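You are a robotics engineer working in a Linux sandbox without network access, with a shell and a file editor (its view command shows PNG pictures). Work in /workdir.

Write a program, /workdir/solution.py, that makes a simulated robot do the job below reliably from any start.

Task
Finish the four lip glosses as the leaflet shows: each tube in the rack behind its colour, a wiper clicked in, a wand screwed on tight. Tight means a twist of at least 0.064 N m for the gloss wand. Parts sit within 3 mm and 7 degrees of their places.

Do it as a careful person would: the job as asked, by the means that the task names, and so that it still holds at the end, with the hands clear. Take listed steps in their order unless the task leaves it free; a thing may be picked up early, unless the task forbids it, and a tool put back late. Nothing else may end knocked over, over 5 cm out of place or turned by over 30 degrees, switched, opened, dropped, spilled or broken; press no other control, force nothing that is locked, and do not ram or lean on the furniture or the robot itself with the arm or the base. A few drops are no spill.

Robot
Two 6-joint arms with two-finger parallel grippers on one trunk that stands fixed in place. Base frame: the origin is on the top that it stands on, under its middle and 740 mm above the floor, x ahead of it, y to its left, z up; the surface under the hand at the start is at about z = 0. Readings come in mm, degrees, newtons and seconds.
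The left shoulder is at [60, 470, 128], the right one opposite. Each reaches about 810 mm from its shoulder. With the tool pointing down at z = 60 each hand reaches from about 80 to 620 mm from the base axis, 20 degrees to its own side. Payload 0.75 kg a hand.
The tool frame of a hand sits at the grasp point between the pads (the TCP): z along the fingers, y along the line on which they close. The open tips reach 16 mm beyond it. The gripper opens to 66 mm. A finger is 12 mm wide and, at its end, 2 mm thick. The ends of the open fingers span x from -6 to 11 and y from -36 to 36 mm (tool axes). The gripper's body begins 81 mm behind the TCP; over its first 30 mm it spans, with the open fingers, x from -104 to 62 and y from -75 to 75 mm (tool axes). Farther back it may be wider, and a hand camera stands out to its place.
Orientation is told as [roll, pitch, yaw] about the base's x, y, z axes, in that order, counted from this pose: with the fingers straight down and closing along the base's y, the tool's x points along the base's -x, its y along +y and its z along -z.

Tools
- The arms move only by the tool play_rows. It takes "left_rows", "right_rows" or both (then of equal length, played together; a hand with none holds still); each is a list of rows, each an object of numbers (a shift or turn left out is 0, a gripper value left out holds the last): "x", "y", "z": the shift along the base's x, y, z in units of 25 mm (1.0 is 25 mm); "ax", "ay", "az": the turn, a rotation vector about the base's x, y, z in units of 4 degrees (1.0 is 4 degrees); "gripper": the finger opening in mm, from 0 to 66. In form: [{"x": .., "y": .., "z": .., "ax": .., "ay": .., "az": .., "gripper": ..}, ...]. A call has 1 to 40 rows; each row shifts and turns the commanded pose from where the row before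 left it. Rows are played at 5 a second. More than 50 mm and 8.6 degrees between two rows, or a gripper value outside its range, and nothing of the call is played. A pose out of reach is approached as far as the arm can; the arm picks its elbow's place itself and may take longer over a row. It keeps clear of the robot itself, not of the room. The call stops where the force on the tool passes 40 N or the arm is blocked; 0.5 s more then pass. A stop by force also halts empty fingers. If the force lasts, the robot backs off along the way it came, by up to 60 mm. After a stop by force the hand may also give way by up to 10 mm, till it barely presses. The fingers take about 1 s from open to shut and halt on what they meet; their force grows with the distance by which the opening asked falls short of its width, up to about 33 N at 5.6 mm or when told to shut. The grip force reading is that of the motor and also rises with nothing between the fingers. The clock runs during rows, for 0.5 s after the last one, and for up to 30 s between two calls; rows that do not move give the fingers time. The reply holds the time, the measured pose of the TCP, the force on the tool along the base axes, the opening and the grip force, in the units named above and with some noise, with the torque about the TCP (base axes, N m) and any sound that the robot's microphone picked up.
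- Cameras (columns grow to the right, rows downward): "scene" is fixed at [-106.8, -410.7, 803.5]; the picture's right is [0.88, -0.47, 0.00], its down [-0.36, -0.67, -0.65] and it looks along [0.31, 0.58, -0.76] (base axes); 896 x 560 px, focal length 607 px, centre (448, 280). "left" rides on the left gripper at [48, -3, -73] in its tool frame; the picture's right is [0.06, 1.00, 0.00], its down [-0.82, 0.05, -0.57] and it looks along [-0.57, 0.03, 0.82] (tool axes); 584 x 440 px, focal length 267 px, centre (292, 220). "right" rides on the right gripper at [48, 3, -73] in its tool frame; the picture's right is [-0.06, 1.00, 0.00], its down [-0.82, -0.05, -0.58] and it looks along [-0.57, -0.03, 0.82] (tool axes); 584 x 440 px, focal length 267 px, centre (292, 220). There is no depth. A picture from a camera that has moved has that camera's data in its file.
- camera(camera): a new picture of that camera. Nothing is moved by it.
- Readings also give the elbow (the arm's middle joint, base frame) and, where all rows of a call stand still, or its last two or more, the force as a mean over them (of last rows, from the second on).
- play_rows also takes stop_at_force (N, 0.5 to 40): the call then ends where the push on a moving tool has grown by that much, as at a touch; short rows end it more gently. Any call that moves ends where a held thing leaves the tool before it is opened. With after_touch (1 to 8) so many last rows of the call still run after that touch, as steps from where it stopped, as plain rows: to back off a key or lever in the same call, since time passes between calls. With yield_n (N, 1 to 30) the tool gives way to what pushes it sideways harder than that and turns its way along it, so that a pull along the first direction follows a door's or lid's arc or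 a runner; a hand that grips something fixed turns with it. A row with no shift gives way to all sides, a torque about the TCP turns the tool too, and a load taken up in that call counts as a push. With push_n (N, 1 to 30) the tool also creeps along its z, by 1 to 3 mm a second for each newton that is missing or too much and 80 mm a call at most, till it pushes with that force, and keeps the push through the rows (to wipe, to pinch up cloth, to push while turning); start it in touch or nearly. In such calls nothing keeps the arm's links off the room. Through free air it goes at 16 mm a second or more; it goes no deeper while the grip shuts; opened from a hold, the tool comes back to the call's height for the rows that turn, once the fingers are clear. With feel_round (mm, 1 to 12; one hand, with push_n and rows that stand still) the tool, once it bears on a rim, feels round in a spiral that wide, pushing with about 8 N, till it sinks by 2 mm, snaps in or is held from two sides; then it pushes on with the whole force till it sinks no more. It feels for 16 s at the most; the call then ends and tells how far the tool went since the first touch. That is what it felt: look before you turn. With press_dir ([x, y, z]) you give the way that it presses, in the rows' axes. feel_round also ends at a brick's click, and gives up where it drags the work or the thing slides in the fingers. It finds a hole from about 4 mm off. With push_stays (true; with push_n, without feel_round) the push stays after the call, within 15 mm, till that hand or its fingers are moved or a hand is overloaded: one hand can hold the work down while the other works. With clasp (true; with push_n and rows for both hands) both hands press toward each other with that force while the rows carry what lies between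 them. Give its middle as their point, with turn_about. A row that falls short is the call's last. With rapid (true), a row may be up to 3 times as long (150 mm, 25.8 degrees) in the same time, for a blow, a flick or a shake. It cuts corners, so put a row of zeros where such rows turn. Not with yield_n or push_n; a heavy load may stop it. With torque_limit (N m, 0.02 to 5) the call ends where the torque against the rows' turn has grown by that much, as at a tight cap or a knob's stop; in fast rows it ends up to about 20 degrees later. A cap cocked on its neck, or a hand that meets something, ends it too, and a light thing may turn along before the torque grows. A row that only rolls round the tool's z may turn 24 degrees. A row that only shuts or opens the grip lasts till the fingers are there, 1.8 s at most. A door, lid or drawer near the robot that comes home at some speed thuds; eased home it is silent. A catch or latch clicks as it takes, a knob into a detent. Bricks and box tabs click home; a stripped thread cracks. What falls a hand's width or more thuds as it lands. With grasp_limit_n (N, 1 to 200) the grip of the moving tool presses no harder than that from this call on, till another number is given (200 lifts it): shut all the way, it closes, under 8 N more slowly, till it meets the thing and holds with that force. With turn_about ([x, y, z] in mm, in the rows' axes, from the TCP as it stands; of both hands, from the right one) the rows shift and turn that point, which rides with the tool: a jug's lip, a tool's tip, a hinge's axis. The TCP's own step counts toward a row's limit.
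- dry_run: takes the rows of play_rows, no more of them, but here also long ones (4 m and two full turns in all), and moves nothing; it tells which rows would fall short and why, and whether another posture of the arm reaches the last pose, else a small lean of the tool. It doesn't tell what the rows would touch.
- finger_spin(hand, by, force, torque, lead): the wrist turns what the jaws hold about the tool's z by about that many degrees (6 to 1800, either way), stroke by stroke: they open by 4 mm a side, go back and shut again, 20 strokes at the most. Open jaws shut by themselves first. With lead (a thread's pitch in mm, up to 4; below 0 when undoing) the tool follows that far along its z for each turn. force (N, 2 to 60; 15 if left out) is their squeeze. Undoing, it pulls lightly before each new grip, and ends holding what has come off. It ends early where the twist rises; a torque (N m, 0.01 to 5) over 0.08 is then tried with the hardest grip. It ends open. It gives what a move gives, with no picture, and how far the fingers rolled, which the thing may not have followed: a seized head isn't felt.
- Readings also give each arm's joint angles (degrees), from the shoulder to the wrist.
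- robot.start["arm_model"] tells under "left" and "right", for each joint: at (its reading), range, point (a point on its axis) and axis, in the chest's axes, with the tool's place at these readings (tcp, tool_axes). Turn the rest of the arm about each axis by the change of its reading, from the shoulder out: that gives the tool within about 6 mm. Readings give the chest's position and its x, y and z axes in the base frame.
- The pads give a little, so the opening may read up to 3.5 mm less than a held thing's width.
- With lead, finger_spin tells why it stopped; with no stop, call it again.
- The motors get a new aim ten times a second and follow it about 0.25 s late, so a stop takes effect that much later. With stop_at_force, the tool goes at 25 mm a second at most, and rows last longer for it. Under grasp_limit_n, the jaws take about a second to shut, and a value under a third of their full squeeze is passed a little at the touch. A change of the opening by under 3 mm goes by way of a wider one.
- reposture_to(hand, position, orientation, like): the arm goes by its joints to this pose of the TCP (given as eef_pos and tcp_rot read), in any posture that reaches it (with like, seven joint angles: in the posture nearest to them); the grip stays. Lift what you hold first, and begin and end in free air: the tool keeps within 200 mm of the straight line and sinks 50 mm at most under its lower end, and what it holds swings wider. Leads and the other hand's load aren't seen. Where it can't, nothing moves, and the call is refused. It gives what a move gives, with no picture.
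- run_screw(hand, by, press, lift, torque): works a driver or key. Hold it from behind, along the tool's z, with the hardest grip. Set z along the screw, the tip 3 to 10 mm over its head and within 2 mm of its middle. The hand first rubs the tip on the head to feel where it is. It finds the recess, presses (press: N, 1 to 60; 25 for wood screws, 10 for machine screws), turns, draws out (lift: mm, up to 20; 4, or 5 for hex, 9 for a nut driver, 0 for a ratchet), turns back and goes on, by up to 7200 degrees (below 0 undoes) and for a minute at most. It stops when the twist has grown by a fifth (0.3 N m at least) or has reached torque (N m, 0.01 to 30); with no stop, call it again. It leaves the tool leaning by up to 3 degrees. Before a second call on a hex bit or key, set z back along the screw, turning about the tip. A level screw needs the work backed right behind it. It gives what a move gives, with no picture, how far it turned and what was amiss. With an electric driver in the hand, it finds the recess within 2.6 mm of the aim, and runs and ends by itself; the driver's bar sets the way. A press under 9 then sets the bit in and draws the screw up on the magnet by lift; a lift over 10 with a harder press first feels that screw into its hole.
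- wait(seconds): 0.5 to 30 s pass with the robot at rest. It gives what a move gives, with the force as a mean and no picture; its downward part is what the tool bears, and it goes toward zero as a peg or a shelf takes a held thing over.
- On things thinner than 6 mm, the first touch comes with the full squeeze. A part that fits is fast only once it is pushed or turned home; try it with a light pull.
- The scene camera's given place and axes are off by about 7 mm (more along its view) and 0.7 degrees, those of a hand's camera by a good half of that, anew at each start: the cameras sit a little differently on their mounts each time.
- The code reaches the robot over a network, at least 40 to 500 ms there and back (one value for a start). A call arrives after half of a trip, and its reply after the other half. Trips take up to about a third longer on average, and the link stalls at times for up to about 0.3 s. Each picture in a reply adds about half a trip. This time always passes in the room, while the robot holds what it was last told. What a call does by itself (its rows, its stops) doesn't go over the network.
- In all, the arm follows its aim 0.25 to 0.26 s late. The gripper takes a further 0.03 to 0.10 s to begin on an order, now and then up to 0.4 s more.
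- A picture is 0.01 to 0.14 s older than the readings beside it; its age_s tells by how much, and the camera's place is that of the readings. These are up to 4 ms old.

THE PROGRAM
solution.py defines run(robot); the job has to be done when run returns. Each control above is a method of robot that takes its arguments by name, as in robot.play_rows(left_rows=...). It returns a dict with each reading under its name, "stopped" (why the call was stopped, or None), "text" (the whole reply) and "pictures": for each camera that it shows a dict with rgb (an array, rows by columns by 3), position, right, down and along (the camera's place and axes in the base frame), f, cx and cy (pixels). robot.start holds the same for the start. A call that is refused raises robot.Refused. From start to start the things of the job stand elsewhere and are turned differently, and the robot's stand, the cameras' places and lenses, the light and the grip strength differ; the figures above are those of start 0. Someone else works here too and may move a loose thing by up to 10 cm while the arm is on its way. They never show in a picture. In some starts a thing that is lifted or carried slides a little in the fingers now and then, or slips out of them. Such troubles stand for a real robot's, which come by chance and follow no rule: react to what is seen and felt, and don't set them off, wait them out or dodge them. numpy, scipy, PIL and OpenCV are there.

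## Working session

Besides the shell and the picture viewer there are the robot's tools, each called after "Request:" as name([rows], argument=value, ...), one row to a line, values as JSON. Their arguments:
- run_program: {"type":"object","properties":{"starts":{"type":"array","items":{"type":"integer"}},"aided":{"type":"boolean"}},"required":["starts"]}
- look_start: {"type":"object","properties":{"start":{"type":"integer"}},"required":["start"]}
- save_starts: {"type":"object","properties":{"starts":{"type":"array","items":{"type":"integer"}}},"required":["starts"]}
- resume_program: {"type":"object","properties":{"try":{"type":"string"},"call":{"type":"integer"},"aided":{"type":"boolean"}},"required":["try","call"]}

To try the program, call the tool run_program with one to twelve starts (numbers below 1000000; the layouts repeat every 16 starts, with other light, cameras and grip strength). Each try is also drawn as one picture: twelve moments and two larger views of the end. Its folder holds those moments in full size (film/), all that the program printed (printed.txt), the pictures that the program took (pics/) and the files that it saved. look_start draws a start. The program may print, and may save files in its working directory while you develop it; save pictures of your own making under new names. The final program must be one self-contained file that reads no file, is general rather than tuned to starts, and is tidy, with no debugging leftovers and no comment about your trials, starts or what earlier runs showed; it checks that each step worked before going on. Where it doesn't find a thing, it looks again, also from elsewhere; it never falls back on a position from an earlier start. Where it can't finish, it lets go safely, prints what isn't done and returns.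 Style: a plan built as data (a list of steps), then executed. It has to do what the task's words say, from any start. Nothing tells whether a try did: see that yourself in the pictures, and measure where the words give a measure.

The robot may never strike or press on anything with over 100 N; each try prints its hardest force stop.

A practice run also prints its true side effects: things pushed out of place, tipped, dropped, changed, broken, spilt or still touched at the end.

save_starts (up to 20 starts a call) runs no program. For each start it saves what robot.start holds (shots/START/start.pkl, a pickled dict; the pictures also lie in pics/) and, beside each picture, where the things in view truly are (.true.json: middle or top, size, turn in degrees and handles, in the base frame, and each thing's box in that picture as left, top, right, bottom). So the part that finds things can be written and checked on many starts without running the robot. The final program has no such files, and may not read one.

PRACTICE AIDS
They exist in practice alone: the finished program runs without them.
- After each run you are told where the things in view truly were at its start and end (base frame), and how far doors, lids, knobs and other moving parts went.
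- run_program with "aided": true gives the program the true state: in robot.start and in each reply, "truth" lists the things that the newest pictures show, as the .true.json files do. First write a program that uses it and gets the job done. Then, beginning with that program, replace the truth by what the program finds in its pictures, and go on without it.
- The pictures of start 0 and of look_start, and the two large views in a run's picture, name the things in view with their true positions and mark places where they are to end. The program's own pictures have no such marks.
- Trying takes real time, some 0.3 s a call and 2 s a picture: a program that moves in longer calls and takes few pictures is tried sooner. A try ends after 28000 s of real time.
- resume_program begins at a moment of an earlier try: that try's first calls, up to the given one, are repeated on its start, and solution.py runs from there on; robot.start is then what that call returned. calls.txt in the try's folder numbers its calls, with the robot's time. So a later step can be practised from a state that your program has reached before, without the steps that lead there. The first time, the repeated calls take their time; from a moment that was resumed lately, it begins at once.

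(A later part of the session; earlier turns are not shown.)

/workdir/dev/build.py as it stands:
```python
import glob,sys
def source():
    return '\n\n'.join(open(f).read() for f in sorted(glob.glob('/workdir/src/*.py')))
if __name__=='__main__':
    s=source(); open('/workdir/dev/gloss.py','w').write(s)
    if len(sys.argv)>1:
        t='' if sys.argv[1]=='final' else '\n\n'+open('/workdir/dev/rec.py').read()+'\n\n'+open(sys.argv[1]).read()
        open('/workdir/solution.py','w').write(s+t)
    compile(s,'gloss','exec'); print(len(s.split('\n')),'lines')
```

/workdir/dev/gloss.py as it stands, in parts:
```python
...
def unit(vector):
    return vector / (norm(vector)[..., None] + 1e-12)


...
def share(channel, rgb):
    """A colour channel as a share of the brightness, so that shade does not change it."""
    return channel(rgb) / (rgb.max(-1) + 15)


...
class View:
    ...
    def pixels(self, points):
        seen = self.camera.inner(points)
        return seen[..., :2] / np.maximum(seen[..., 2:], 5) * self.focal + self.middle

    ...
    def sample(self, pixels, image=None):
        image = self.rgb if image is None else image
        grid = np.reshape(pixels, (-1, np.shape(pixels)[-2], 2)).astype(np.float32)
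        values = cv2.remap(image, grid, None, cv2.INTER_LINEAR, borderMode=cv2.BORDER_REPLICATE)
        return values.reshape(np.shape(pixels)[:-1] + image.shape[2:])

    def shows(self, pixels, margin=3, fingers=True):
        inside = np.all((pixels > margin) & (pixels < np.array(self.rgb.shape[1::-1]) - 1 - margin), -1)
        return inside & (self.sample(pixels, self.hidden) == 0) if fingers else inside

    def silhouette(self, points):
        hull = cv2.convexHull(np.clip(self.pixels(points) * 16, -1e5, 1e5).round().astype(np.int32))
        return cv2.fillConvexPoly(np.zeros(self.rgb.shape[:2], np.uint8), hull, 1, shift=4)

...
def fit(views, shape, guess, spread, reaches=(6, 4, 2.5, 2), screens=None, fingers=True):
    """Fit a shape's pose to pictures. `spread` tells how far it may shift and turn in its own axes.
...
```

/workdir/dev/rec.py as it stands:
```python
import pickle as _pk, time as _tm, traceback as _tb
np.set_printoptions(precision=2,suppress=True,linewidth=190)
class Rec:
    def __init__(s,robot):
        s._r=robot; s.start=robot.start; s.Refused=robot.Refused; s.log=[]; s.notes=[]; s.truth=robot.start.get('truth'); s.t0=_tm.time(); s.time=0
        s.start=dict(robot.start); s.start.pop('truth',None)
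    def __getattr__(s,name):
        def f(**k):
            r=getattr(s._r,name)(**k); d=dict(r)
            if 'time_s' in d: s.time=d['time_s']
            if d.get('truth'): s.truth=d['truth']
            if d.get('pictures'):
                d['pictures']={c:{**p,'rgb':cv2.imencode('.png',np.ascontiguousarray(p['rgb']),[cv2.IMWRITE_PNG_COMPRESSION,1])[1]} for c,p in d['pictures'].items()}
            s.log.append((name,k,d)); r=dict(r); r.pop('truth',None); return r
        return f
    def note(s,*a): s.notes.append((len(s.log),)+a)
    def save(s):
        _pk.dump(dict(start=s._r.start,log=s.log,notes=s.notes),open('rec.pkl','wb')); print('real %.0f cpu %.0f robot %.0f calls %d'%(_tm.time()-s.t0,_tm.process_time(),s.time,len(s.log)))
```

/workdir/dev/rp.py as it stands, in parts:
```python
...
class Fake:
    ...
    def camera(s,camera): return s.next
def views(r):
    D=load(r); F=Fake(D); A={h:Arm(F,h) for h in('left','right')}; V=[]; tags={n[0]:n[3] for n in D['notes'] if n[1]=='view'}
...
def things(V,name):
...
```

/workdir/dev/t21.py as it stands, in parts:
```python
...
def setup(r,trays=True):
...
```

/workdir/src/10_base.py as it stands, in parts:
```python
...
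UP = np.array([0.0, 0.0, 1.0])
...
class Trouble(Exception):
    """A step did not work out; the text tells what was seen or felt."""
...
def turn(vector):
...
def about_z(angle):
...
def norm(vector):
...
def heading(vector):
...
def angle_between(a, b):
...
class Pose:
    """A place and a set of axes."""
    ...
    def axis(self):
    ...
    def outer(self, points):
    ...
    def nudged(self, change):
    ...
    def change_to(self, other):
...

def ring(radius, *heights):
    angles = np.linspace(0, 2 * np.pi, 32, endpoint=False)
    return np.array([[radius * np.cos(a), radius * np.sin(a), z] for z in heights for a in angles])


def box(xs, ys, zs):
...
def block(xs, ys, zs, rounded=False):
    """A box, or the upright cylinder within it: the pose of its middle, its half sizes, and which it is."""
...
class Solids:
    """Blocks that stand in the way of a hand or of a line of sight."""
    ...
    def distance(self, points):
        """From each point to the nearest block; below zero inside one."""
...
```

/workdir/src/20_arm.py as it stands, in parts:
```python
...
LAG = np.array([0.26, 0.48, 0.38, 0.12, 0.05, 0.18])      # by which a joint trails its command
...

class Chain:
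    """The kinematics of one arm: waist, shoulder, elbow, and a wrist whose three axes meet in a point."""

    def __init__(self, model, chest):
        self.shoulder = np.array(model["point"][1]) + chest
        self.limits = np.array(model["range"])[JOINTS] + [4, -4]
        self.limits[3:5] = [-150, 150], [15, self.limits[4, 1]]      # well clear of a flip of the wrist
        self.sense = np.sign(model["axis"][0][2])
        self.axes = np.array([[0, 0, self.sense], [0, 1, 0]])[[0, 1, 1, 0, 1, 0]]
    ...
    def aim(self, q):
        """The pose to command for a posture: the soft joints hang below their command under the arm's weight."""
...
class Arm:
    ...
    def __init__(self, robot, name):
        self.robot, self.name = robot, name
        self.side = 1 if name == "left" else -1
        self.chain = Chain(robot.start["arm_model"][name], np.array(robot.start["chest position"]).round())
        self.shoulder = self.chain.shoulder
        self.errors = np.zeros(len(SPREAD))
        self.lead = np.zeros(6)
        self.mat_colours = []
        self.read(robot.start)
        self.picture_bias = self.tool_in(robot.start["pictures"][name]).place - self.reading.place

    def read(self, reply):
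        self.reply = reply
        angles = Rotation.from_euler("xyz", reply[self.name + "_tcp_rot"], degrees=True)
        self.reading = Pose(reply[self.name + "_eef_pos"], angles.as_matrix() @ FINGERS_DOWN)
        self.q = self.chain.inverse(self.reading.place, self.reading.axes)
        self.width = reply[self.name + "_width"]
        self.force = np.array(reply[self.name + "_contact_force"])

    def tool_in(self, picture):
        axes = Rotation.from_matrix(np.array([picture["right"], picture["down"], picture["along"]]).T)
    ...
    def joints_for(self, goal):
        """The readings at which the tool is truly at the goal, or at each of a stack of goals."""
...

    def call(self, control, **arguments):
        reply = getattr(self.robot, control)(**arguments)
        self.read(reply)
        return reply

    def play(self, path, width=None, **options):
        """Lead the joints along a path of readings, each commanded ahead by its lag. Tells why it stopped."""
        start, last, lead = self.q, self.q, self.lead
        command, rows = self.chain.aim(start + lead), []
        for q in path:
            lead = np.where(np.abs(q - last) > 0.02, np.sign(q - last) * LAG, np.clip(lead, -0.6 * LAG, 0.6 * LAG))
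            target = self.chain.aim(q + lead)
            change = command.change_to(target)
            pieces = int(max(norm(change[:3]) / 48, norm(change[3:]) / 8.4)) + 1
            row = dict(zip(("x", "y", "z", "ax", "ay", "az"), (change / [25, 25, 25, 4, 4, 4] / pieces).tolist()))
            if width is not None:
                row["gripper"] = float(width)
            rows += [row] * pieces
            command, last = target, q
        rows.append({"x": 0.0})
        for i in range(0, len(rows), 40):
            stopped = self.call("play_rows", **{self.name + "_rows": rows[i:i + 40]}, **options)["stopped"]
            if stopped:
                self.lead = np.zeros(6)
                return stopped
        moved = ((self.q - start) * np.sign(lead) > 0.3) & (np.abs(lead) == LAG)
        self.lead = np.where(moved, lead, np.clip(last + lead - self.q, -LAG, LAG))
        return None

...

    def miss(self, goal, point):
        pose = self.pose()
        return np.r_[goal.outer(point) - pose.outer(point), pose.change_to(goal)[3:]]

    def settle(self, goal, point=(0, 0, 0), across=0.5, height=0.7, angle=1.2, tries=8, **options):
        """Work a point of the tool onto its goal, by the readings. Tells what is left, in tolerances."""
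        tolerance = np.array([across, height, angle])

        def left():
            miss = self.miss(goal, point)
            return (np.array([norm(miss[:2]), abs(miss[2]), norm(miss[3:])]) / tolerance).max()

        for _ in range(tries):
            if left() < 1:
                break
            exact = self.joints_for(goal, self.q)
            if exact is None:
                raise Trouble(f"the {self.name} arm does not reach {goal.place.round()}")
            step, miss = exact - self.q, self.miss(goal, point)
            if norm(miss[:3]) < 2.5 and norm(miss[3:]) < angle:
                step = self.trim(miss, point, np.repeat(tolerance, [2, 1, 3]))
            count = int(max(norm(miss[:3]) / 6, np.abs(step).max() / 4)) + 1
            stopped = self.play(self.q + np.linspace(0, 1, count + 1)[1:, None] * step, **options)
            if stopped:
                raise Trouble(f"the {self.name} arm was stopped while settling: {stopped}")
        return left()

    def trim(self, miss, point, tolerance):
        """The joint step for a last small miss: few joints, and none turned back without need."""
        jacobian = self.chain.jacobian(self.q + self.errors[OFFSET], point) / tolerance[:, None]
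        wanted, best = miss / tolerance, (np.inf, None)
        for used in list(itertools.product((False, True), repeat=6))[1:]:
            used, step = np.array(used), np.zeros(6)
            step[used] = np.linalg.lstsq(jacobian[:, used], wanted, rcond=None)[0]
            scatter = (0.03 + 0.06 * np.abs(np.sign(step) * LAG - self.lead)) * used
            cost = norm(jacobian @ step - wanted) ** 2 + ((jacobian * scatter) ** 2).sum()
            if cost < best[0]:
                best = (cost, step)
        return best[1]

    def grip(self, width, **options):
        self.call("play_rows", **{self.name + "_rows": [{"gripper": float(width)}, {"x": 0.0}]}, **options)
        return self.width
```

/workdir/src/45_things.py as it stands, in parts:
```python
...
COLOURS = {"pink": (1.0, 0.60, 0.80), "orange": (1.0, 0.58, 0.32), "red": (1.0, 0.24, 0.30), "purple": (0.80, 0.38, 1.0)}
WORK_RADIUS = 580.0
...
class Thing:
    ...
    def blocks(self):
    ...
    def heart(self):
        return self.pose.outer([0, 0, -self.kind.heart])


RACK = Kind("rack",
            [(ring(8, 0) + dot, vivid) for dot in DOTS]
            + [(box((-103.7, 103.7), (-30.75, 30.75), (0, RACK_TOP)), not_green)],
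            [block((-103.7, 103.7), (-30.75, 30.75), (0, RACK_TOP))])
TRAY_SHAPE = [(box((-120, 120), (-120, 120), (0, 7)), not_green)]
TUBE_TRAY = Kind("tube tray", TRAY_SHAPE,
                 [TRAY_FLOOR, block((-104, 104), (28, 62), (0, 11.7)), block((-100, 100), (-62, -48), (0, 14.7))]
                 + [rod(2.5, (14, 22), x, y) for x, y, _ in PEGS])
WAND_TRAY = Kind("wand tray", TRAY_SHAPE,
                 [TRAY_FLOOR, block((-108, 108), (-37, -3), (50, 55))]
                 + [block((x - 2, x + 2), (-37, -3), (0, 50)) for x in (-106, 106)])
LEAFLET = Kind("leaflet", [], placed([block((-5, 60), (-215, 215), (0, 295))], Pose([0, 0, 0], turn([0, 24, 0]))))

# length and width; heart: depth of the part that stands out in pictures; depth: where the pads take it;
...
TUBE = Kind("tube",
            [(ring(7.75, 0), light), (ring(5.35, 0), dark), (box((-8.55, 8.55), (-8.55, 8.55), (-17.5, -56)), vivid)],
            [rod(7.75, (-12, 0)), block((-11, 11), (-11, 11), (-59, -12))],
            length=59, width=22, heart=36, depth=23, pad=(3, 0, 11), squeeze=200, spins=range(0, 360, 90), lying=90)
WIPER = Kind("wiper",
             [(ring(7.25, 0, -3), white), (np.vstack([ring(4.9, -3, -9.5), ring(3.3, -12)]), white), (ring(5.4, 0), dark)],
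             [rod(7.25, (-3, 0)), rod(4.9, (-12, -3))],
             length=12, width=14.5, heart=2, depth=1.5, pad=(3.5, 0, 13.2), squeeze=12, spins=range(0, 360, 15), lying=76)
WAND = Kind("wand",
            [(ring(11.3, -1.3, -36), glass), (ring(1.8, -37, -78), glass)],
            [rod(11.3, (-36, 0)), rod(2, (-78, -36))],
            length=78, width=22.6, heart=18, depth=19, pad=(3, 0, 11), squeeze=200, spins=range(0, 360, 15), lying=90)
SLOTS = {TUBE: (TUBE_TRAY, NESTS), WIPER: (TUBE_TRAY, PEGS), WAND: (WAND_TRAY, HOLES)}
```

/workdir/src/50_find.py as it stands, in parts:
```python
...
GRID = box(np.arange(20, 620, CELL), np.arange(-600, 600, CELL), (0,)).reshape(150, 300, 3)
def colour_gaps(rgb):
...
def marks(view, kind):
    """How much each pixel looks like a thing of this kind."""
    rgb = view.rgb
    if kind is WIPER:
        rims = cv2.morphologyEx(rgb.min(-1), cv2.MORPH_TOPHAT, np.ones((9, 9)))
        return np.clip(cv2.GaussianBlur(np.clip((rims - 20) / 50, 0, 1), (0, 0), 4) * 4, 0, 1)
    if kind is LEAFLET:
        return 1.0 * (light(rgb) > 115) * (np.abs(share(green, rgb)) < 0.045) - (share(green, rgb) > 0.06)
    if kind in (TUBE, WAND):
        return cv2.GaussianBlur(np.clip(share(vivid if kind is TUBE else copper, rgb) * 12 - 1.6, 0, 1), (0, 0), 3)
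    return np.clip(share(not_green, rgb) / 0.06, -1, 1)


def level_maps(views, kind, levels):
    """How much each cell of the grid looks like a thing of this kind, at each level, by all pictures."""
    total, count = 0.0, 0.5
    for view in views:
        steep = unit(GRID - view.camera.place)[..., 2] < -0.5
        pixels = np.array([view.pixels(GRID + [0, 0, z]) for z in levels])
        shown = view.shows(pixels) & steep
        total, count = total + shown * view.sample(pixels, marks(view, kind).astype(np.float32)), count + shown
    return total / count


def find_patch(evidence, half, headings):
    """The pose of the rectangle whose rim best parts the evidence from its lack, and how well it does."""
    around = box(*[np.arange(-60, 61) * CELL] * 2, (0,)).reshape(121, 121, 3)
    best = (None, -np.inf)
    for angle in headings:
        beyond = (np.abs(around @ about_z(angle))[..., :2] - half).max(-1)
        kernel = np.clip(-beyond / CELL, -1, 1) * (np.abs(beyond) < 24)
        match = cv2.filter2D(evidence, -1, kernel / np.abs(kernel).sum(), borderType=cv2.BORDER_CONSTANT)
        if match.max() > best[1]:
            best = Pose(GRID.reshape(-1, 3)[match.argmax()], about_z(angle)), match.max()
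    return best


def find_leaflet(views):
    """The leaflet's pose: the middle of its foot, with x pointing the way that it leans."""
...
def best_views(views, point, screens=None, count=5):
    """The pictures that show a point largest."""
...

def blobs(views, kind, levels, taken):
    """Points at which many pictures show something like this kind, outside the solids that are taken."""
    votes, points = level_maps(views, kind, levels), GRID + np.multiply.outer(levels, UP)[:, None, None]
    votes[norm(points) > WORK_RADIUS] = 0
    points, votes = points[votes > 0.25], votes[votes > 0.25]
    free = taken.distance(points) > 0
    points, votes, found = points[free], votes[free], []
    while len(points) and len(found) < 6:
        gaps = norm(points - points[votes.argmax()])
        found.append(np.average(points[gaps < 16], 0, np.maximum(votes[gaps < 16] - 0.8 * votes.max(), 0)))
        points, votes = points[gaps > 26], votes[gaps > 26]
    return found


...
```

```bash
cd /workdir; python - <<'E'
s=open('src/20_arm.py').read()
a=s.index('    def play('); b=s.index('    def miss(')
s=s[:a]+'''    def play(self, path, width=None, touching=False, **options):
        """Lead the joints along a path of readings, each commanded ahead by its lag. Tells why it stopped.

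        What a move falls short by is made up in the next one, unless the tool may be touching something.
        """
        if not np.isfinite(path).all():
            raise Trouble(f"the {self.name} arm does not reach that far")
        start, last, lead = self.q, self.q, self.lead
        command, rows = self.chain.aim(start + lead), []
        for q in path:
            lead = np.where(np.abs(q - last) > 0.02, np.sign(q - last) * LAG, np.clip(lead, -0.6 * LAG, 0.6 * LAG))
            target = self.chain.aim(q + lead)
            change = command.change_to(target)
            pieces = int(max(norm(change[:3]) / 48, norm(change[3:]) / 8.4)) + 1
            row = dict(zip(("x", "y", "z", "ax", "ay", "az"), (change / [25, 25, 25, 4, 4, 4] / pieces).tolist()))
            if width is not None:
                row["gripper"] = float(width)
            rows += [row] * pieces
            command, last = target, q
        rows.append({"x": 0.0})
        for i in range(0, len(rows), 40):
            stopped = self.call(rows[i:i + 40], **options)
            if stopped:
                self.lead = np.zeros(6)
                return stopped
        moved = ((self.q - start) * np.sign(lead) > 0.3) & (np.abs(lead) == LAG)
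        trailing = last + lead - self.q
        self.lead = trailing if touching else np.where(moved, lead, np.clip(trailing, -LAG, LAG))
        return None

    def follow(self, path, width=None, touching=False):
        stopped = self.play(path, width, touching)
        if stopped:
            raise Trouble(f"the {self.name} arm was stopped: {stopped}")

    def line(self, q, goal, step=30.0):
        """A path that takes the tool straight from a posture to the goal."""
        start = self.pose(q)
        change = start.change_to(goal)
        shares = eased(max(norm(change[:3]) / step, norm(change[3:]) / 6))
        return np.array([self.joints_for(start.nudged(share * change)) for share in shares])

    def sweep(self, q, end):
        """A path on which all joints turn evenly from one posture to another."""
        apart = self.pose(q).change_to(self.pose(end))
        return q + np.outer(eased(max(norm(apart[:3]) / 40, np.abs(end - q).max() / 7)), end - q)

    def go(self, goal, step=30.0, width=None):
        self.follow(self.line(self.q, goal, step), width)

'''+s[b:]
a=s.index('    def settle('); b=s.index('    def trim(')
s=s[:a]+'''    def settle(self, goal, point, across=0.7, height=1.0, angle=1.5, tries=6):
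        """Work a point of the tool onto its goal, by the readings."""
        tolerance = np.array([across, height, angle])
        for _ in range(tries):
            step, miss = self.joints_for(goal) - self.q, self.miss(goal, point)
            if np.all([norm(miss[:2]), abs(miss[2]), norm(miss[3:])] < tolerance):
                break
            if norm(miss[:3]) < 2.5 and norm(miss[3:]) < angle:
                step = self.trim(miss, point, np.repeat(tolerance, [2, 1, 3]))
            self.follow(self.q + np.outer(eased(norm(miss[:3]) / 8), step))

'''+s[b:]
a=s.index('    def call('); b=s.index('    def play(')
s=s[:a]+'''    def call(self, rows, **options):
        reply = self.robot.play_rows(**{self.name + "_rows": rows}, **options)
        self.read(reply)
        self.snaps += "snap" in str(reply.get("heard"))
        return reply["stopped"]

'''+s[b:]
a=s.index('    def grip(')
s=s[:a]+'''    def grip(self, width, squeeze=200):
        self.call([{"gripper": float(width)}, {"x": 0.0}], grasp_limit_n=squeeze)
        return self.width
'''
s=s.replace('''        self.reply = reply
''','')
s=s.replace('''        self.mat_colours = []
''','''        self.mat_colours = []
        self.snaps = 0
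        self.load = None      # the part in the fingers, with its pose in the tool's axes
''')
s=s.replace('''        self.force = np.array(reply[self.name + "_contact_force"])
''','''        self.force = np.array(reply[self.name + "_contact_force"])
        self.twist = np.array(reply[self.name + "_ft_torque"]) @ self.reading.axis
''')
s=s.replace('''class Chain:''','''def eased(steps):
    """Shares of a way, in at least so many steps, that start and end gently."""
    t = np.linspace(0, 1, int(np.nan_to_num(steps) * 1.3) + 3)[1:]
    return (t + t * t * (3 - 2 * t)) / 2


class Chain:''')
open('src/20_arm.py','w').write(s)

s=open('src/10_base.py').read()
s=s.replace('''def ring(radius''','''def stack(poses):
    """Many poses as one, for the kinematics."""
    return Pose([pose.place for pose in poses], [pose.axes for pose in poses])


def ring(radius''')
open('src/10_base.py','w').write(s)

s=open('src/50_find.py').read()
a=s.index('def blobs(')
s=s[:a]+'''def blobs(views, kind, taken):
    """Points over the mat or a tray at which many pictures show something like this kind of part."""
    ground = (np.abs(level_maps(views, TUBE_TRAY, [3])[0]) > 0.6).astype(np.uint8)
    levels = np.arange(8, 98, 6) if kind is not WIPER else np.r_[7:38:5, 57:73:5]
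    votes = level_maps(views, kind, levels) * cv2.dilate(ground, np.ones((15, 15)))
    points = GRID + np.multiply.outer(levels, UP)[:, None, None]
    points, votes = points[votes > 0.2], votes[votes > 0.2]
    free = (taken.distance(points) > 0) & (norm(points) < WORK_RADIUS)
    points, votes, found = points[free], votes[free], []
    while len(points) and len(found) < 6:
        gaps = norm(points - points[votes.argmax()])
        found.append(np.average(points[gaps < 16], 0, np.maximum(votes[gaps < 16] - 0.8 * votes.max(), 0)))
        points, votes = points[gaps > 24], votes[gaps > 24]
    return found


def inner_colours(views, part):
    inside = part.heart() + np.outer(np.linspace(-12, 12, 9), part.pose.axis)
    return np.vstack([view.sample(view.pixels(inside)) for view in views])


def match(views, kind, guesses, spread, screens, reaches=(8, 5, 3, 2)):
    """Fit a part from each of some guesses. Gives the best, and how well its edges and its colour agree."""
    if not views:
        return Thing(kind, guesses[0]), 0.0
    pose, score = max((fit(views, kind.shape, guess, spread, reaches, screens) for guess in guesses),
                      key=lambda found: found[1])
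    part = Thing(kind, pose)
    if kind is not WIPER:
        rgb = inner_colours(views, part)
        score *= min(1, 1.6 * np.mean((share(vivid if kind is TUBE else copper, rgb) > 0.14) | (rgb.min(-1) > 190)))
    return part, score


def match_stray(views, kind, heart, screens):
    """Fit a part of which only the place is known, standing or lying any way, as long as something bears it."""
    attitudes = [about_z(angle) @ turn([0, kind.lying, 0]) for angle in range(0, 360, 30)]
    attitudes += [about_z(angle) for angle in ((0, 30, 60) if kind is TUBE else (0,))] + [turn([180, 0, 0])]
    spread = [4, 4, 4, 12, 12, 12 if kind is TUBE else 0]

    def merit(found):
        balls = found[0].balls()
        gap = (screens.distance(balls[:, :3]) - balls[:, 3]).min()
        return found[1] / (1 + (max(abs(gap) - 3, 0) / 8) ** 2)

    rough = [match(views[:4], kind, [Pose(heart + kind.heart * axes[:, 2], axes)], spread, screens, (7, 4))
             for axes in attitudes]
    fine = [match(views, kind, [part.pose], spread, screens, (5, 3, 2)) for part, _ in sorted(rough, key=merit)[-5:]]
    best = max(fine, key=merit)
    return best[0], merit(best)


def tube_colour_gaps(views, tube):
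    rgb = inner_colours(views, tube)
    purest = rgb[share(vivid, rgb) >= np.median(share(vivid, rgb))]
    return dict(zip(COLOURS, colour_gaps(np.median(purest, 0))))
'''
open('src/50_find.py','w').write(s)

s=open('src/45_things.py').read()
s=s.replace('''        return self.pose.outer([0, 0, -self.kind.heart])
''','''        return self.pose.outer([0, 0, -self.kind.heart])

    def upright(self):
        return self.pose.axis[2] > 0.85

    def balls(self):
        """Balls (x, y, z, radius) that stand for a part's bulk."""
        balls = []
        for middle, half, _ in self.blocks():
            radius = min(half)
            sides = [np.linspace(radius - size, size - radius, int(2 * (size - radius) / max(radius, 3)) + 2) for size in half]
            points = np.unique(box(*sides), axis=0)
            points = points[norm(points[:, :2]) < half[0] - radius + 0.5]
            balls.append(np.c_[middle.outer(points), np.full(len(points), radius)])
        return np.vstack(balls)
''')
open('src/45_things.py','w').write(s)
E
cd dev; python build.py; cat > t22.py <<'E'
from t21 import *
for k in (TUBE,WIPER,WAND): print(k.name,len(Thing(k,Pose([0,0,0])).balls()),end=' ')
for r in sys.argv[1:]:
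    A,V,W,C,fixed=setup(r); L=Thing(LEAFLET,find_leaflet(W)); table=[block((-500,1000),(-900,900),(-50,0))]
    screens=Solids([b for t in fixed for b in t.blocks()]+table); found=[]
    err=lambda th:min(((th.pose.outer([0,0,-th.kind.length/2])-t['centre'],t['tilt'],t['name']) for t in things(V,th.kind.name) if 'tray' not in t['name']),key=lambda x:norm(x[0]))
    print(r)
    for kind in (TUBE,WIPER,WAND):
        tray=[t for t in fixed if t.kind is SLOTS[kind][0]][0]; out=[]
        for s in SLOTS[kind][1]:
            g=tray.pose@Pose(s); vs=best_views(W,g.place); th,sc=match(vs,kind,[g],[2,2,1.5,0,0,0],screens,(5,3,2)); e=err(th)
            out.append('%.2f %s'%(sc,'ok' if norm(e[0])<9 else 'EMPTY'))
            if kind is TUBE: g=tube_colour_gaps(vs,th); out[-1]+=' %s %.2f/%.2f'%(e[2][:3],g[e[2].split()[0]],min(x for c,x in g.items() if c!=e[2].split()[0]))
            if sc>.42: found.append(th)
        print('  ',kind.name,' | '.join(out))
    for kind in (TUBE,WAND,WIPER):
        if sum(t.kind is kind for t in found)==4: continue
        taken=Solids([(m,h+8,r_) for t in found for m,h,r_ in t.blocks()]+[(m,h+[-2,-2,6],r_) for m,h,r_ in fixed[0].blocks()]+[(m,h+25,r_) for m,h,r_ in L.blocks()])
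        for b in blobs(W,kind,taken):
            th,sc=match_stray(best_views(W,b),kind,b,screens); e=err(th)
            print('     ',kind.name,b.round(),'%.2f'%sc,'tilt %.0f'%angle_between(th.pose.axis,UP),(e[0].round(1),e[1]) if norm(e[0])<30 else '',end=' ')
            cv=[v for v in V if v.tag not in('survey','rack') and norm(v.camera.place-b)<260 and v.shows(v.pixels(b)[None],20)[0]]
            if norm(e[0])<30 and len(cv)>1:
                th,sc=match_stray(best_views(cv,b),kind,th.heart(),screens); print('close',len(cv),'%.2f'%sc,'tilt %.0f az %.0f'%(angle_between(th.pose.axis,UP),heading(th.pose.axis)),th.heart().round(1),end='')
            print()
            if sc>.55: found.append(th)
E
python t22.py 0 1 2 4 > /tmp/o1 & python t22.py 7 11 12 14 > /tmp/o2; wait; cat /tmp/o1 /tmp/o2
```

```text
950 lines
tube 4 wiper 17 wand 17 0
   tube 0.38 ok ora 0.23/0.26 | 0.56 ok pur 0.23/0.24 | 0.65 ok pin 0.13/0.37 | 0.68 ok red 0.10/0.25
   wiper 0.71 ok | 0.78 ok | 0.82 ok | 0.86 ok
   wand 0.06 EMPTY | 0.80 ok | 0.78 ok | 0.05 EMPTY
      tube [ 249. -260.   13.] 0.62 tilt 88  
      tube [268. -32.  68.] 0.45 tilt 178  
      tube [324. 472.  13.] 0.25 tilt 98 (array([ -0.5,  -6.5, -15.3]), 0) close 4 0.19 tilt 98 az -89 [327.8 470.5  18.8]
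      tube [318. 466.  36.] 0.35 tilt 177 (array([-1.6, -3.2, -9.3]), 0) close 4 0.48 tilt 2 az -171 [324.1 469.1  27.3]
      tube [455. 161.  91.] 0.00 tilt 168  
      tube [ 230. -257.   21.] 0.61 tilt 91  
      wand [266. -27.  56.] 0.84 tilt 4 (array([-6. , -1.4, -0.2]), 3) close 3 0.82 tilt 4 az -84 [264.3 -30.   60.2]
      wand [324. 471.  13.] 0.41 tilt 74  
      wand [ 179. -546.   12.] 0.30 tilt 112  
      wand [ 202. -537.   13.] 0.25 tilt 79  
      wand [ 221. -530.   24.] 0.20 tilt 90  
      wand [ 187. -533.   30.] 0.12 tilt 77  
1
   tube 0.64 ok ora 0.12/0.36 | 0.59 ok pur 0.16/0.26 | 0.68 ok pin 0.10/0.38 | 0.67 ok red 0.11/0.25
   wiper 0.26 EMPTY | 0.69 ok | 0.74 ok | 0.16 EMPTY
   wand 0.00 EMPTY | 0.84 ok | 0.74 ok | 0.78 ok
      wand [149. -29.  13.] 0.64 tilt 93 (array([ 6.2, -0.4, -1.6]), 90) close 2 0.80 tilt 87 az -176 [139.  -30.7  11.9]
      wand [129. -36.  13.] 0.28 tilt 80  
      wand [ 219. -526.   88.] 0.02 tilt 27  
      wand [547.  60.  12.] 0.36 tilt 94  
      wand [184.  28.  38.] 0.22 tilt 88  
      wand [437.  72.  92.] 0.03 tilt 4  
      wiper [181. 253.  13.] 0.80 tilt 3 (array([ 5.2, -0.7, -0.8]), 0) close 7 0.86 tilt 1 az -71 [178.7 252.7  15. ]
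      wiper [550.  76.  11.] 0.28 tilt 70  
      wiper [426. 168.  70.] 0.01 tilt 84  
      wiper [203. 319.  37.] 0.78 tilt 177 (array([ 4.3, -0.4,  8.9]), 0) close 6 0.63 tilt 1 az -114 [203.5 324.8  24.9]
      wiper [207. 370.  37.] 0.71 tilt 175 (array([4.9, 0.2, 9.2]), 0) close 6 0.66 tilt 2 az 168 [209.  378.7  25.3]
      wiper [293. 238.  13.] 0.37 tilt 102  
2
   tube 0.61 ok ora 0.09/0.29 | 0.53 ok pur 0.14/0.27 | 0.66 ok pin 0.08/0.40 | 0.66 ok red 0.09/0.26
   wiper 0.76 ok | 0.76 ok | 0.77 ok | 0.81 ok
   wand 0.78 ok | 0.77 ok | 0.77 ok | 0.05 EMPTY
      wand [ 254. -363.   68.] 0.81 tilt 7 (array([-5. , -1.4, -0.4]), 7) 
      wand [ 252. -362.   92.] 0.52 tilt 3 (array([-4.8, -3.9,  2.3]), 7) 
      wand [ 256. -367.   44.] 0.48 tilt 10 (array([ -5.2,   1.8, -13.6]), 7) 
      wand [282.  49.  38.] 0.20 tilt 86  
      wand [465.   6.  90.] 0.02 tilt 14  
      wand [238.  71.  38.] 0.19 tilt 84  
4
   tube 0.55 ok ora 0.25/0.24 | 0.47 ok pur 0.14/0.26 | 0.55 ok pin 0.13/0.37 | 0.58 ok red 0.10/0.25
   wiper 0.59 ok | 0.67 ok | 0.68 ok | 0.74 ok
   wand 0.00 EMPTY | 0.80 ok | 0.66 ok | 0.66 ok
      wand [522. 107.  91.] 0.08 tilt 21  
      wand [ 223. -530.   20.] 0.38 tilt 74  
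      wand [ 235. -520.   41.] 0.05 tilt 9  
      wand [ 254. -511.   53.] 0.30 tilt 16  
      wand [ 233. -507.   68.] 0.35 tilt 17  
      wand [ 256. -507.   79.] 0.04 tilt 13  
tube 4 wiper 17 wand 17 7
   tube 0.60 ok ora 0.06/0.28 | 0.52 ok pur 0.17/0.24 | 0.65 ok pin 0.13/0.38 | 0.62 ok red 0.15/0.21
   wiper 0.23 EMPTY | 0.69 ok | 0.75 ok | 0.81 ok
   wand 0.84 ok | 0.09 EMPTY | 0.82 ok | 0.82 ok
      wand [ 233. -240.   14.] 0.86 tilt 91 (array([-2.1,  0.7, -2. ]), 90) close 4 0.88 tilt 90 az 177 [ 231.8 -239.9   15.8]
      wand [250.  34.  38.] 0.18 tilt 177  
      wand [337. 219.  54.] 0.24 tilt 1  
      wand [ 274. -202.   45.] 0.14 tilt 10 (array([  3.1,  -7.7, -22.1]), 0) close 5 0.09 tilt 68 az 101 [ 271.7 -192.8   55.2]
      wand [249. -16.  38.] 0.19 tilt 176  
      wand [ 25. -60.  89.] 0.01 tilt 75  
      wiper [474.  35.  72.] 0.01 tilt 80  
      wiper [236. 412.  18.] 0.81 tilt 69 (array([ 2.4,  3.8, -2.2]), 78) close 4 0.68 tilt 80 az 94 [237.5 415.7  11.2]
      wiper [ 568. -111.    7.] 0.36 tilt 156  
      wiper [253. 224.  37.] 0.56 tilt 72 (array([3. , 1.7, 5.3]), 0) close 2 0.73 tilt 166 az -55 [254.3 224.2  25.9]
      wiper [240.  36.  28.] 0.25 tilt 100  
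      wiper [241. 328.  37.] 0.67 tilt 173 (array([1.4, 2.9, 8.9]), 0) close 4 0.69 tilt 1 az -24 [242.2 331.9  23.7]
11
   tube 0.67 ok ora 0.06/0.29 | 0.62 ok pur 0.13/0.28 | 0.70 ok pin 0.11/0.38 | 0.75 ok red 0.09/0.26
   wiper 0.29 EMPTY | 0.88 ok | 0.89 ok | 0.85 ok
   wand 0.86 ok | 0.81 ok | 0.80 ok | 0.02 EMPTY
      wand [ 207. -378.   14.] 0.60 tilt 92 (array([ 1.8,  1.4, -2.1]), 91) close 3 0.82 tilt 88 az -169 [ 203.4 -380.9   13. ]
      wand [277. -25.  38.] 0.22 tilt 176  
      wand [ 276. -245.   90.] 0.31 tilt 4 (array([ 0.5, 24.1, 12.7]), 0) close 3 0.08 tilt 6 az -77 [ 275.  -245.7   85.9]
      wand [300.  19.  38.] 0.19 tilt 95  
      wand [ 278. -251.   37.] 0.32 tilt 88 (array([  9.3,   7.3, -10.3]), 0) close 3 0.00 tilt 80 az -80 [ 276.4 -246.7   42.3]
      wand [ 281. -183.   44.] 0.31 tilt 90 (array([ 8. ,  8.1, -7.3]), 0) close 2 0.12 tilt 79 az 105 [ 284.4 -188.7   41.5]
      wiper [446. 124.  35.] 0.03 tilt 152  
      wiper [455. 125.  67.] 0.01 tilt 76  
      wiper [460. 156.  69.] 0.01 tilt 66  
      wiper [247. 285.  37.] 0.79 tilt 176 (array([0.4, 0.5, 9.6]), 0) close 4 0.71 tilt 2 az 90 [248.  287.8  24.2]
      wiper [250. 233.  37.] 0.84 tilt 179 (array([1.1, 0.6, 9.3]), 0) close 3 0.79 tilt 175 az 68 [251.2 233.4  26.8]
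      wiper [228. 362.  13.] 0.82 tilt 1 (array([ 1.2,  0.4, -0.8]), 0) close 4 0.86 tilt 3 az -138 [227.2 359.8  14.6]
12
   tube 0.55 ok ora 0.11/0.24 | 0.60 ok pur 0.21/0.22 | 0.54 ok pin 0.14/0.35 | 0.49 ok red 0.17/0.21
   wiper 0.52 ok | 0.18 EMPTY | 0.69 ok | 0.74 ok
   wand 0.81 ok | 0.78 ok | 0.77 ok | 0.76 ok
      wiper [229. 282.  13.] 0.79 tilt 174 (array([-2.5,  1.3,  8.5]), 11) close 6 0.86 tilt 12 az 3 [230.3 282.   15.8]
      wiper [571.  71.  18.] 0.22 tilt 81  
      wiper [562. -96.  10.] 0.33 tilt 86  
      wiper [219. 245.  37.] 0.61 tilt 77 (array([-5.6,  0.2,  4.5]), 0) close 5 0.76 tilt 169 az -40 [217.7 247.7  25.7]
      wiper [312. 192.  72.] 0.03 tilt 12  
      wiper [455. -85.  71.] 0.02 tilt 161  
14
   tube 0.46 ok ora 0.28/0.20 | 0.53 ok pur 0.16/0.26 | 0.65 ok pin 0.21/0.30 | 0.70 ok red 0.19/0.21
   wiper 0.64 ok | 0.75 ok | 0.82 ok | 0.85 ok
   wand 0.76 ok | 0.73 ok | 0.76 ok | 0.12 EMPTY
      wand [ 278. -368.   60.] 0.77 tilt 8 (array([ 2. , -0.8, -0.7]), 11) close 4 0.73 tilt 11 az 87 [ 276.7 -367.3   58.4]
      wand [ 276. -244.   92.] 0.28 tilt 2 (array([  0.2, -23.5,  17.2]), 0) close 3 0.13 tilt 6 az -1 [ 276.5 -244.3   94.6]
      wand [470.   3.  92.] 0.02 tilt 15  
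      wand [ 286. -235.   45.] 0.35 tilt 95 (array([ 4.1, 19.6, -4.1]), 0) close 3 0.44 tilt 87 az 92 [ 285.1 -230.4   42.5]
      wand [ 274. -361.   80.] 0.43 tilt 7 (array([ 0.3,  3.4, 12.5]), 11) close 4 0.32 tilt 5 az 16 [ 277.1 -365.7   68.1]
      wand [573. -17.  15.] 0.35 tilt 95  
```

```bash
cd /workdir; python - <<'E'
s=open('src/50_find.py').read()
a=s.index('def level_maps('); b=s.index('def find_patch(')
s=s[:a]+'''def level_maps(views, kind, levels, known=()):
    """How much each cell of the grid looks like a thing of this kind, at each level, by all pictures.

    What the known blocks cover in a picture is left out.
    """
    total, count = 0.0, 0.7
    for view in views:
        free = 1 - view.hidden
        for middle, half, _ in known:
            free &= 1 - view.silhouette(middle.outer(box(*np.outer(half + 1.5, [-1, 1]))))
        free = np.pad(free[3:-3, 3:-3], 3).astype(np.float32)
        image = cv2.GaussianBlur(np.dstack([marks(view, kind).astype(np.float32) * free, free]), (0, 0), 3)
        steep = unit(GRID - view.camera.place)[..., 2] < -0.5
        seen = view.sample(np.array([view.pixels(GRID + [0, 0, z]) for z in levels]), image)
        total, count = total + steep * seen[..., 0], count + steep * seen[..., 1] + 1e-3
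    return total / count


'''+s[b:]
s=s.replace("free = np.pad(free[3:-3, 3:-3], 3)","free = np.pad(free[7:-7, 7:-7], 7)").replace(" + steep * seen[..., 1] + 1e-3"," + steep * seen[..., 1]")
s=s.replace("np.clip(cv2.GaussianBlur(np.clip((rims - 20) / 50, 0, 1), (0, 0), 4) * 4, 0, 1)","np.clip((rims - 20) / 20, 0, 2.5)")
s=s.replace("cv2.GaussianBlur(np.clip(share(vivid if kind is TUBE else copper, rgb) * 12 - 1.6, 0, 1), (0, 0), 3)","np.clip(share(vivid if kind is TUBE else copper, rgb) * 12 - 1.6, 0, 1)")
s=s.replace("def blobs(views, kind, taken):","def blobs(views, kind, known):").replace('''kind of part."""
    ground''','''kind of part."""
    ground''').replace("level_maps(views, kind, levels) *","level_maps(views, kind, levels, known) *").replace("taken.distance(points) > 0","Solids(known).distance(points) > 1")
a=s.index('def tube_colour_gaps(')
s=s[:a]+'''def hue(rgb):
    return np.degrees(np.arctan2(0.87 * (rgb[1] - rgb[2]), rgb[0] - (rgb[1] + rgb[2]) / 2))


def tube_hue(views, tube):
    rgb = inner_colours(views, tube)
    return hue(np.median(rgb[share(vivid, rgb) >= np.percentile(share(vivid, rgb), 60)], 0))
'''
s=s.replace("return found[1] / (1 + (max(abs(gap) - 3, 0) / 8) ** 2)","return found[1] / (1 + (max(abs(gap) - 3, 0) / 8) ** 2) * (0.85 if found[0].pose.axis[2] < -0.5 else 1)")
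open('src/50_find.py','w').write(s)
s=open('dev/t22.py').read()
s=s.replace("g=tube_colour_gaps(vs,th); out[-1]+=' %s %.2f/%.2f'%(e[2][:3],g[e[2].split()[0]],min(x for c,x in g.items() if c!=e[2].split()[0]))","out[-1]+=' %s %.0f'%(e[2][:3],tube_hue(vs,th))")
s=s.replace("if sc>.42:","if sc>(.3 if kind is TUBE else .42):")
s=s.replace("taken=Solids([(m,h+8,r_) for t in found for m,h,r_ in t.blocks()]+[(m,h+[-2,-2,6],r_) for m,h,r_ in fixed[0].blocks()]+[(m,h+25,r_) for m,h,r_ in L.blocks()])","taken=[b for t in found+[fixed[0],L] for b in t.blocks()]+fixed[2].blocks()[1:]")
s=s.replace("print(r)","print(r,[round(hue(np.array(c))) for c in COLOURS.values()])")
open('dev/t22.py','w').write(s)
E
cd dev; python build.py; python t22.py 0 1 2 4 > /tmp/o1 & python t22.py 7 11 12 14 > /tmp/o2; wait; cat /tmp/o1 /tmp/o2 | grep -v "^   w"
```

```text
960 lines
tube 4 wiper 17 wand 17 0 [-30, 22, -4, -78]
   tube 0.38 ok ora 12 | 0.56 ok pur -81 | 0.65 ok pin -19 | 0.68 ok red 0
      wand [ 246. -261.   13.] 0.80 tilt 91 (array([-9.3, -2. , -2.4]), 92) close 3 0.64 tilt 84 az 176 [ 238.8 -257.2   17.1]
      wand [ 188. -542.   13.] 0.21 tilt 98  
      wand [ 198. -528.   38.] 0.13 tilt 80  
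      wand [ 204. -512.   61.] 0.20 tilt 15  
      wand [ 204. -535.   67.] 0.10 tilt 5  
      wand [ 212. -498.   83.] 0.02 tilt 17  
1 [-30, 22, -4, -78]
   tube 0.64 ok ora 14 | 0.59 ok pur -80 | 0.68 ok pin -23 | 0.67 ok red -2
      wand [148. -28.  12.] 0.65 tilt 93 (array([ 5.9, -0.4, -1.6]), 90) close 2 0.80 tilt 87 az -176 [139.  -30.7  11.9]
      wand [129. -35.  13.] 0.41 tilt 94 (array([-6.6, -2.4, -1.6]), 90) close 2 0.26 tilt 83 az 89 [131.7 -28.8  13.7]
      wand [140. -17.  36.] 0.30 tilt 93 (array([ 1.9, 11. , 22.1]), 90) close 2 0.18 tilt 81 az -59 [138.3 -20.8  43.5]
      wand [ 222. -525.   90.] 0.02 tilt 11  
      wand [141. -13.  56.] 0.17 tilt 6  
      wand [ 147. -552.   57.] 0.21 tilt 12  
      wiper [183. 251.  15.] 0.81 tilt 5 (array([ 5.4, -0.6, -0.8]), 0) close 6 0.86 tilt 1 az -71 [178.7 252.7  15. ]
      wiper [294. 243.   8.] 0.38 tilt 80  
      wiper [199. 416.  12.] 0.68 tilt 72 (array([ 6.3,  0.3, -1. ]), 72) close 4 0.72 tilt 71 az 174 [195.  414.3  13.8]
      wiper [285. 216.  20.] 0.37 tilt 114  
      wiper [176. 238.  32.] 0.28 tilt 97 (array([ 3.3, -2.7, 13. ]), 0) close 5 0.28 tilt 92 az -96 [175.5 248.3  17.8]
      wiper [276. 185.  59.] 0.01 tilt 66  
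2 [-30, 22, -4, -78]
   tube 0.61 ok ora 11 | 0.53 ok pur -78 | 0.66 ok pin -20 | 0.66 ok red -2
      wand [ 254. -362.   63.] 0.82 tilt 8 (array([-5.1, -1.4, -0.4]), 7) 
      wand [ 253. -363.   88.] 0.82 tilt 7 (array([-5. , -1.4, -0.4]), 7) 
      wand [ 249. -342.   75.] 0.20 tilt 17 (array([-5.7, 16.6,  3.8]), 7) 
      wand [ 256. -365.   37.] 0.43 tilt 10 (array([ -5.8,   1.8, -17.3]), 7) 
      wand [ 138. -554.   91.] 0.02 tilt 29  
      wand [ 25. 176.  88.] 0.02 tilt 34  
4 [-30, 22, -4, -78]
   tube 0.55 ok ora 6 | 0.47 ok pur -75 | 0.55 ok pin -21 | 0.58 ok red -0
      wand [ 235. -523.   32.] 0.34 tilt 84  
      wand [ 248. -512.   54.] 0.26 tilt 13  
      wand [ 243. -514.   78.] 0.04 tilt 3  
      wand [ 249. -494.   83.] 0.05 tilt 21  
      wand [302. -80.  15.] 0.40 tilt 87 (array([-14.1,  -7.5,  -7.4]), 90) close 3 0.14 tilt 100 az 96 [297.  -85.4  21.5]
      wand [ 223. -532.   10.] 0.27 tilt 102  
tube 4 wiper 17 wand 17 7 [-30, 22, -4, -78]
   tube 0.60 ok ora 16 | 0.52 ok pur -75 | 0.65 ok pin -22 | 0.62 ok red -0
      wand [ 241. -241.   14.] 0.67 tilt 91 (array([ 4.3,  0.4, -2.1]), 90) close 5 0.65 tilt 90 az 177 [ 237.4 -240.3   15.9]
      wand [ 220. -239.   14.] 0.53 tilt 92 (array([-11.7,   1.2,  -2. ]), 90) close 4 0.62 tilt 90 az 177 [ 227.9 -239.6   15.4]
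      wand [ 225. -237.   32.] 0.25 tilt 174  
      wand [33. 30. 87.] 0.05 tilt 16  
      wand [ 145. -551.   90.] 0.02 tilt 8  
      wand [58. 16. 88.] 0.02 tilt 11  
      wiper [237. 413.  16.] 0.80 tilt 71 (array([ 2.5,  4. , -2.6]), 78) close 4 0.68 tilt 81 az 93 [237.6 415.7  11.1]
      wiper [355. 201.   9.] 0.31 tilt 166  
      wiper [42. 27. 68.] 0.01 tilt 25  
      wiper [341. 187.  22.] 0.26 tilt 98  
      wiper [256. 223.   7.] 0.45 tilt 100 (array([ 1.9,  2.8, -0.3]), 0) close 2 0.72 tilt 2 az 103 [255.  223.9  24.1]
      wiper [333. 173.  37.] 0.03 tilt 57  
11 [-30, 22, -4, -78]
   tube 0.67 ok ora 15 | 0.62 ok pur -80 | 0.70 ok pin -19 | 0.75 ok red -1
      wand [ 203. -378.   14.] 0.60 tilt 94 (array([ 1.5,  2. , -1.4]), 91) close 3 0.82 tilt 88 az -169 [ 203.4 -380.9   13.1]
      wand [ 147. -551.   91.] 0.01 tilt 40  
      wand [  24. -180.   90.] 0.01 tilt 12  
      wand [ 24. 180.  91.] 0.02 tilt 5  
      wand [ 210. -363.   30.] 0.44 tilt 75 (array([4.5, 8.7, 7.7]), 91) close 3 0.14 tilt 83 az 30 [ 207.2 -367.4   20.2]
      wand [  25. -146.   90.] 0.01 tilt 15  
      wiper [232. 361.  13.] 0.84 tilt 7 (array([ 1.5,  0.8, -0.3]), 0) close 4 0.86 tilt 3 az -137 [227.2 359.8  14.6]
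      wiper [353. 165.   9.] 0.34 tilt 71  
      wiper [257. 174.   9.] 0.50 tilt 94 (array([  3.1, -11.7,  -8.9]), 0) close 2 0.43 tilt 76 az -151 [252.2 171.7  21.1]
      wiper [348. 143.  21.] 0.33 tilt 57  
      wiper [332. 123.  58.] 0.02 tilt 61  
      wiper [ 46. -28.  59.] 0.00 tilt 76  
12 [-30, 22, -4, -78]
   tube 0.55 ok ora 13 | 0.60 ok pur -74 | 0.54 ok pin -14 | 0.49 ok red 0
      wiper [317. 162.  10.] 0.42 tilt 110  
      wiper [230. 281.  12.] 0.71 tilt 176 (array([-2.5,  1.5,  8.5]), 11) close 6 0.86 tilt 12 az 2 [230.3 282.   15.8]
      wiper [387. 270.   7.] 0.60 tilt 79  
      wiper [382. 342.   9.] 0.67 tilt 67  
      wiper [391. 212.   8.] 0.52 tilt 56  
      wiper [306. 149.  30.] 0.08 tilt 78  
14 [-30, 22, -4, -78]
   tube 0.46 ok ora 10 | 0.53 ok pur -75 | 0.65 ok pin -14 | 0.70 ok red -4
      wand [ 277. -366.   65.] 0.70 tilt 5 (array([ 1.1,  1.4, -0.4]), 11) close 4 0.73 tilt 11 az 87 [ 276.7 -367.3   58.4]
      wand [ 279. -371.   40.] 0.35 tilt 173  
      wand [ 270. -346.   81.] 0.23 tilt 97  
      wand [ 271. -315.   87.] 0.12 tilt 9  
      wand [ 281. -371.   18.] 0.24 tilt 84  
      wand [  25. -206.   90.] 0.01 tilt 12  
```

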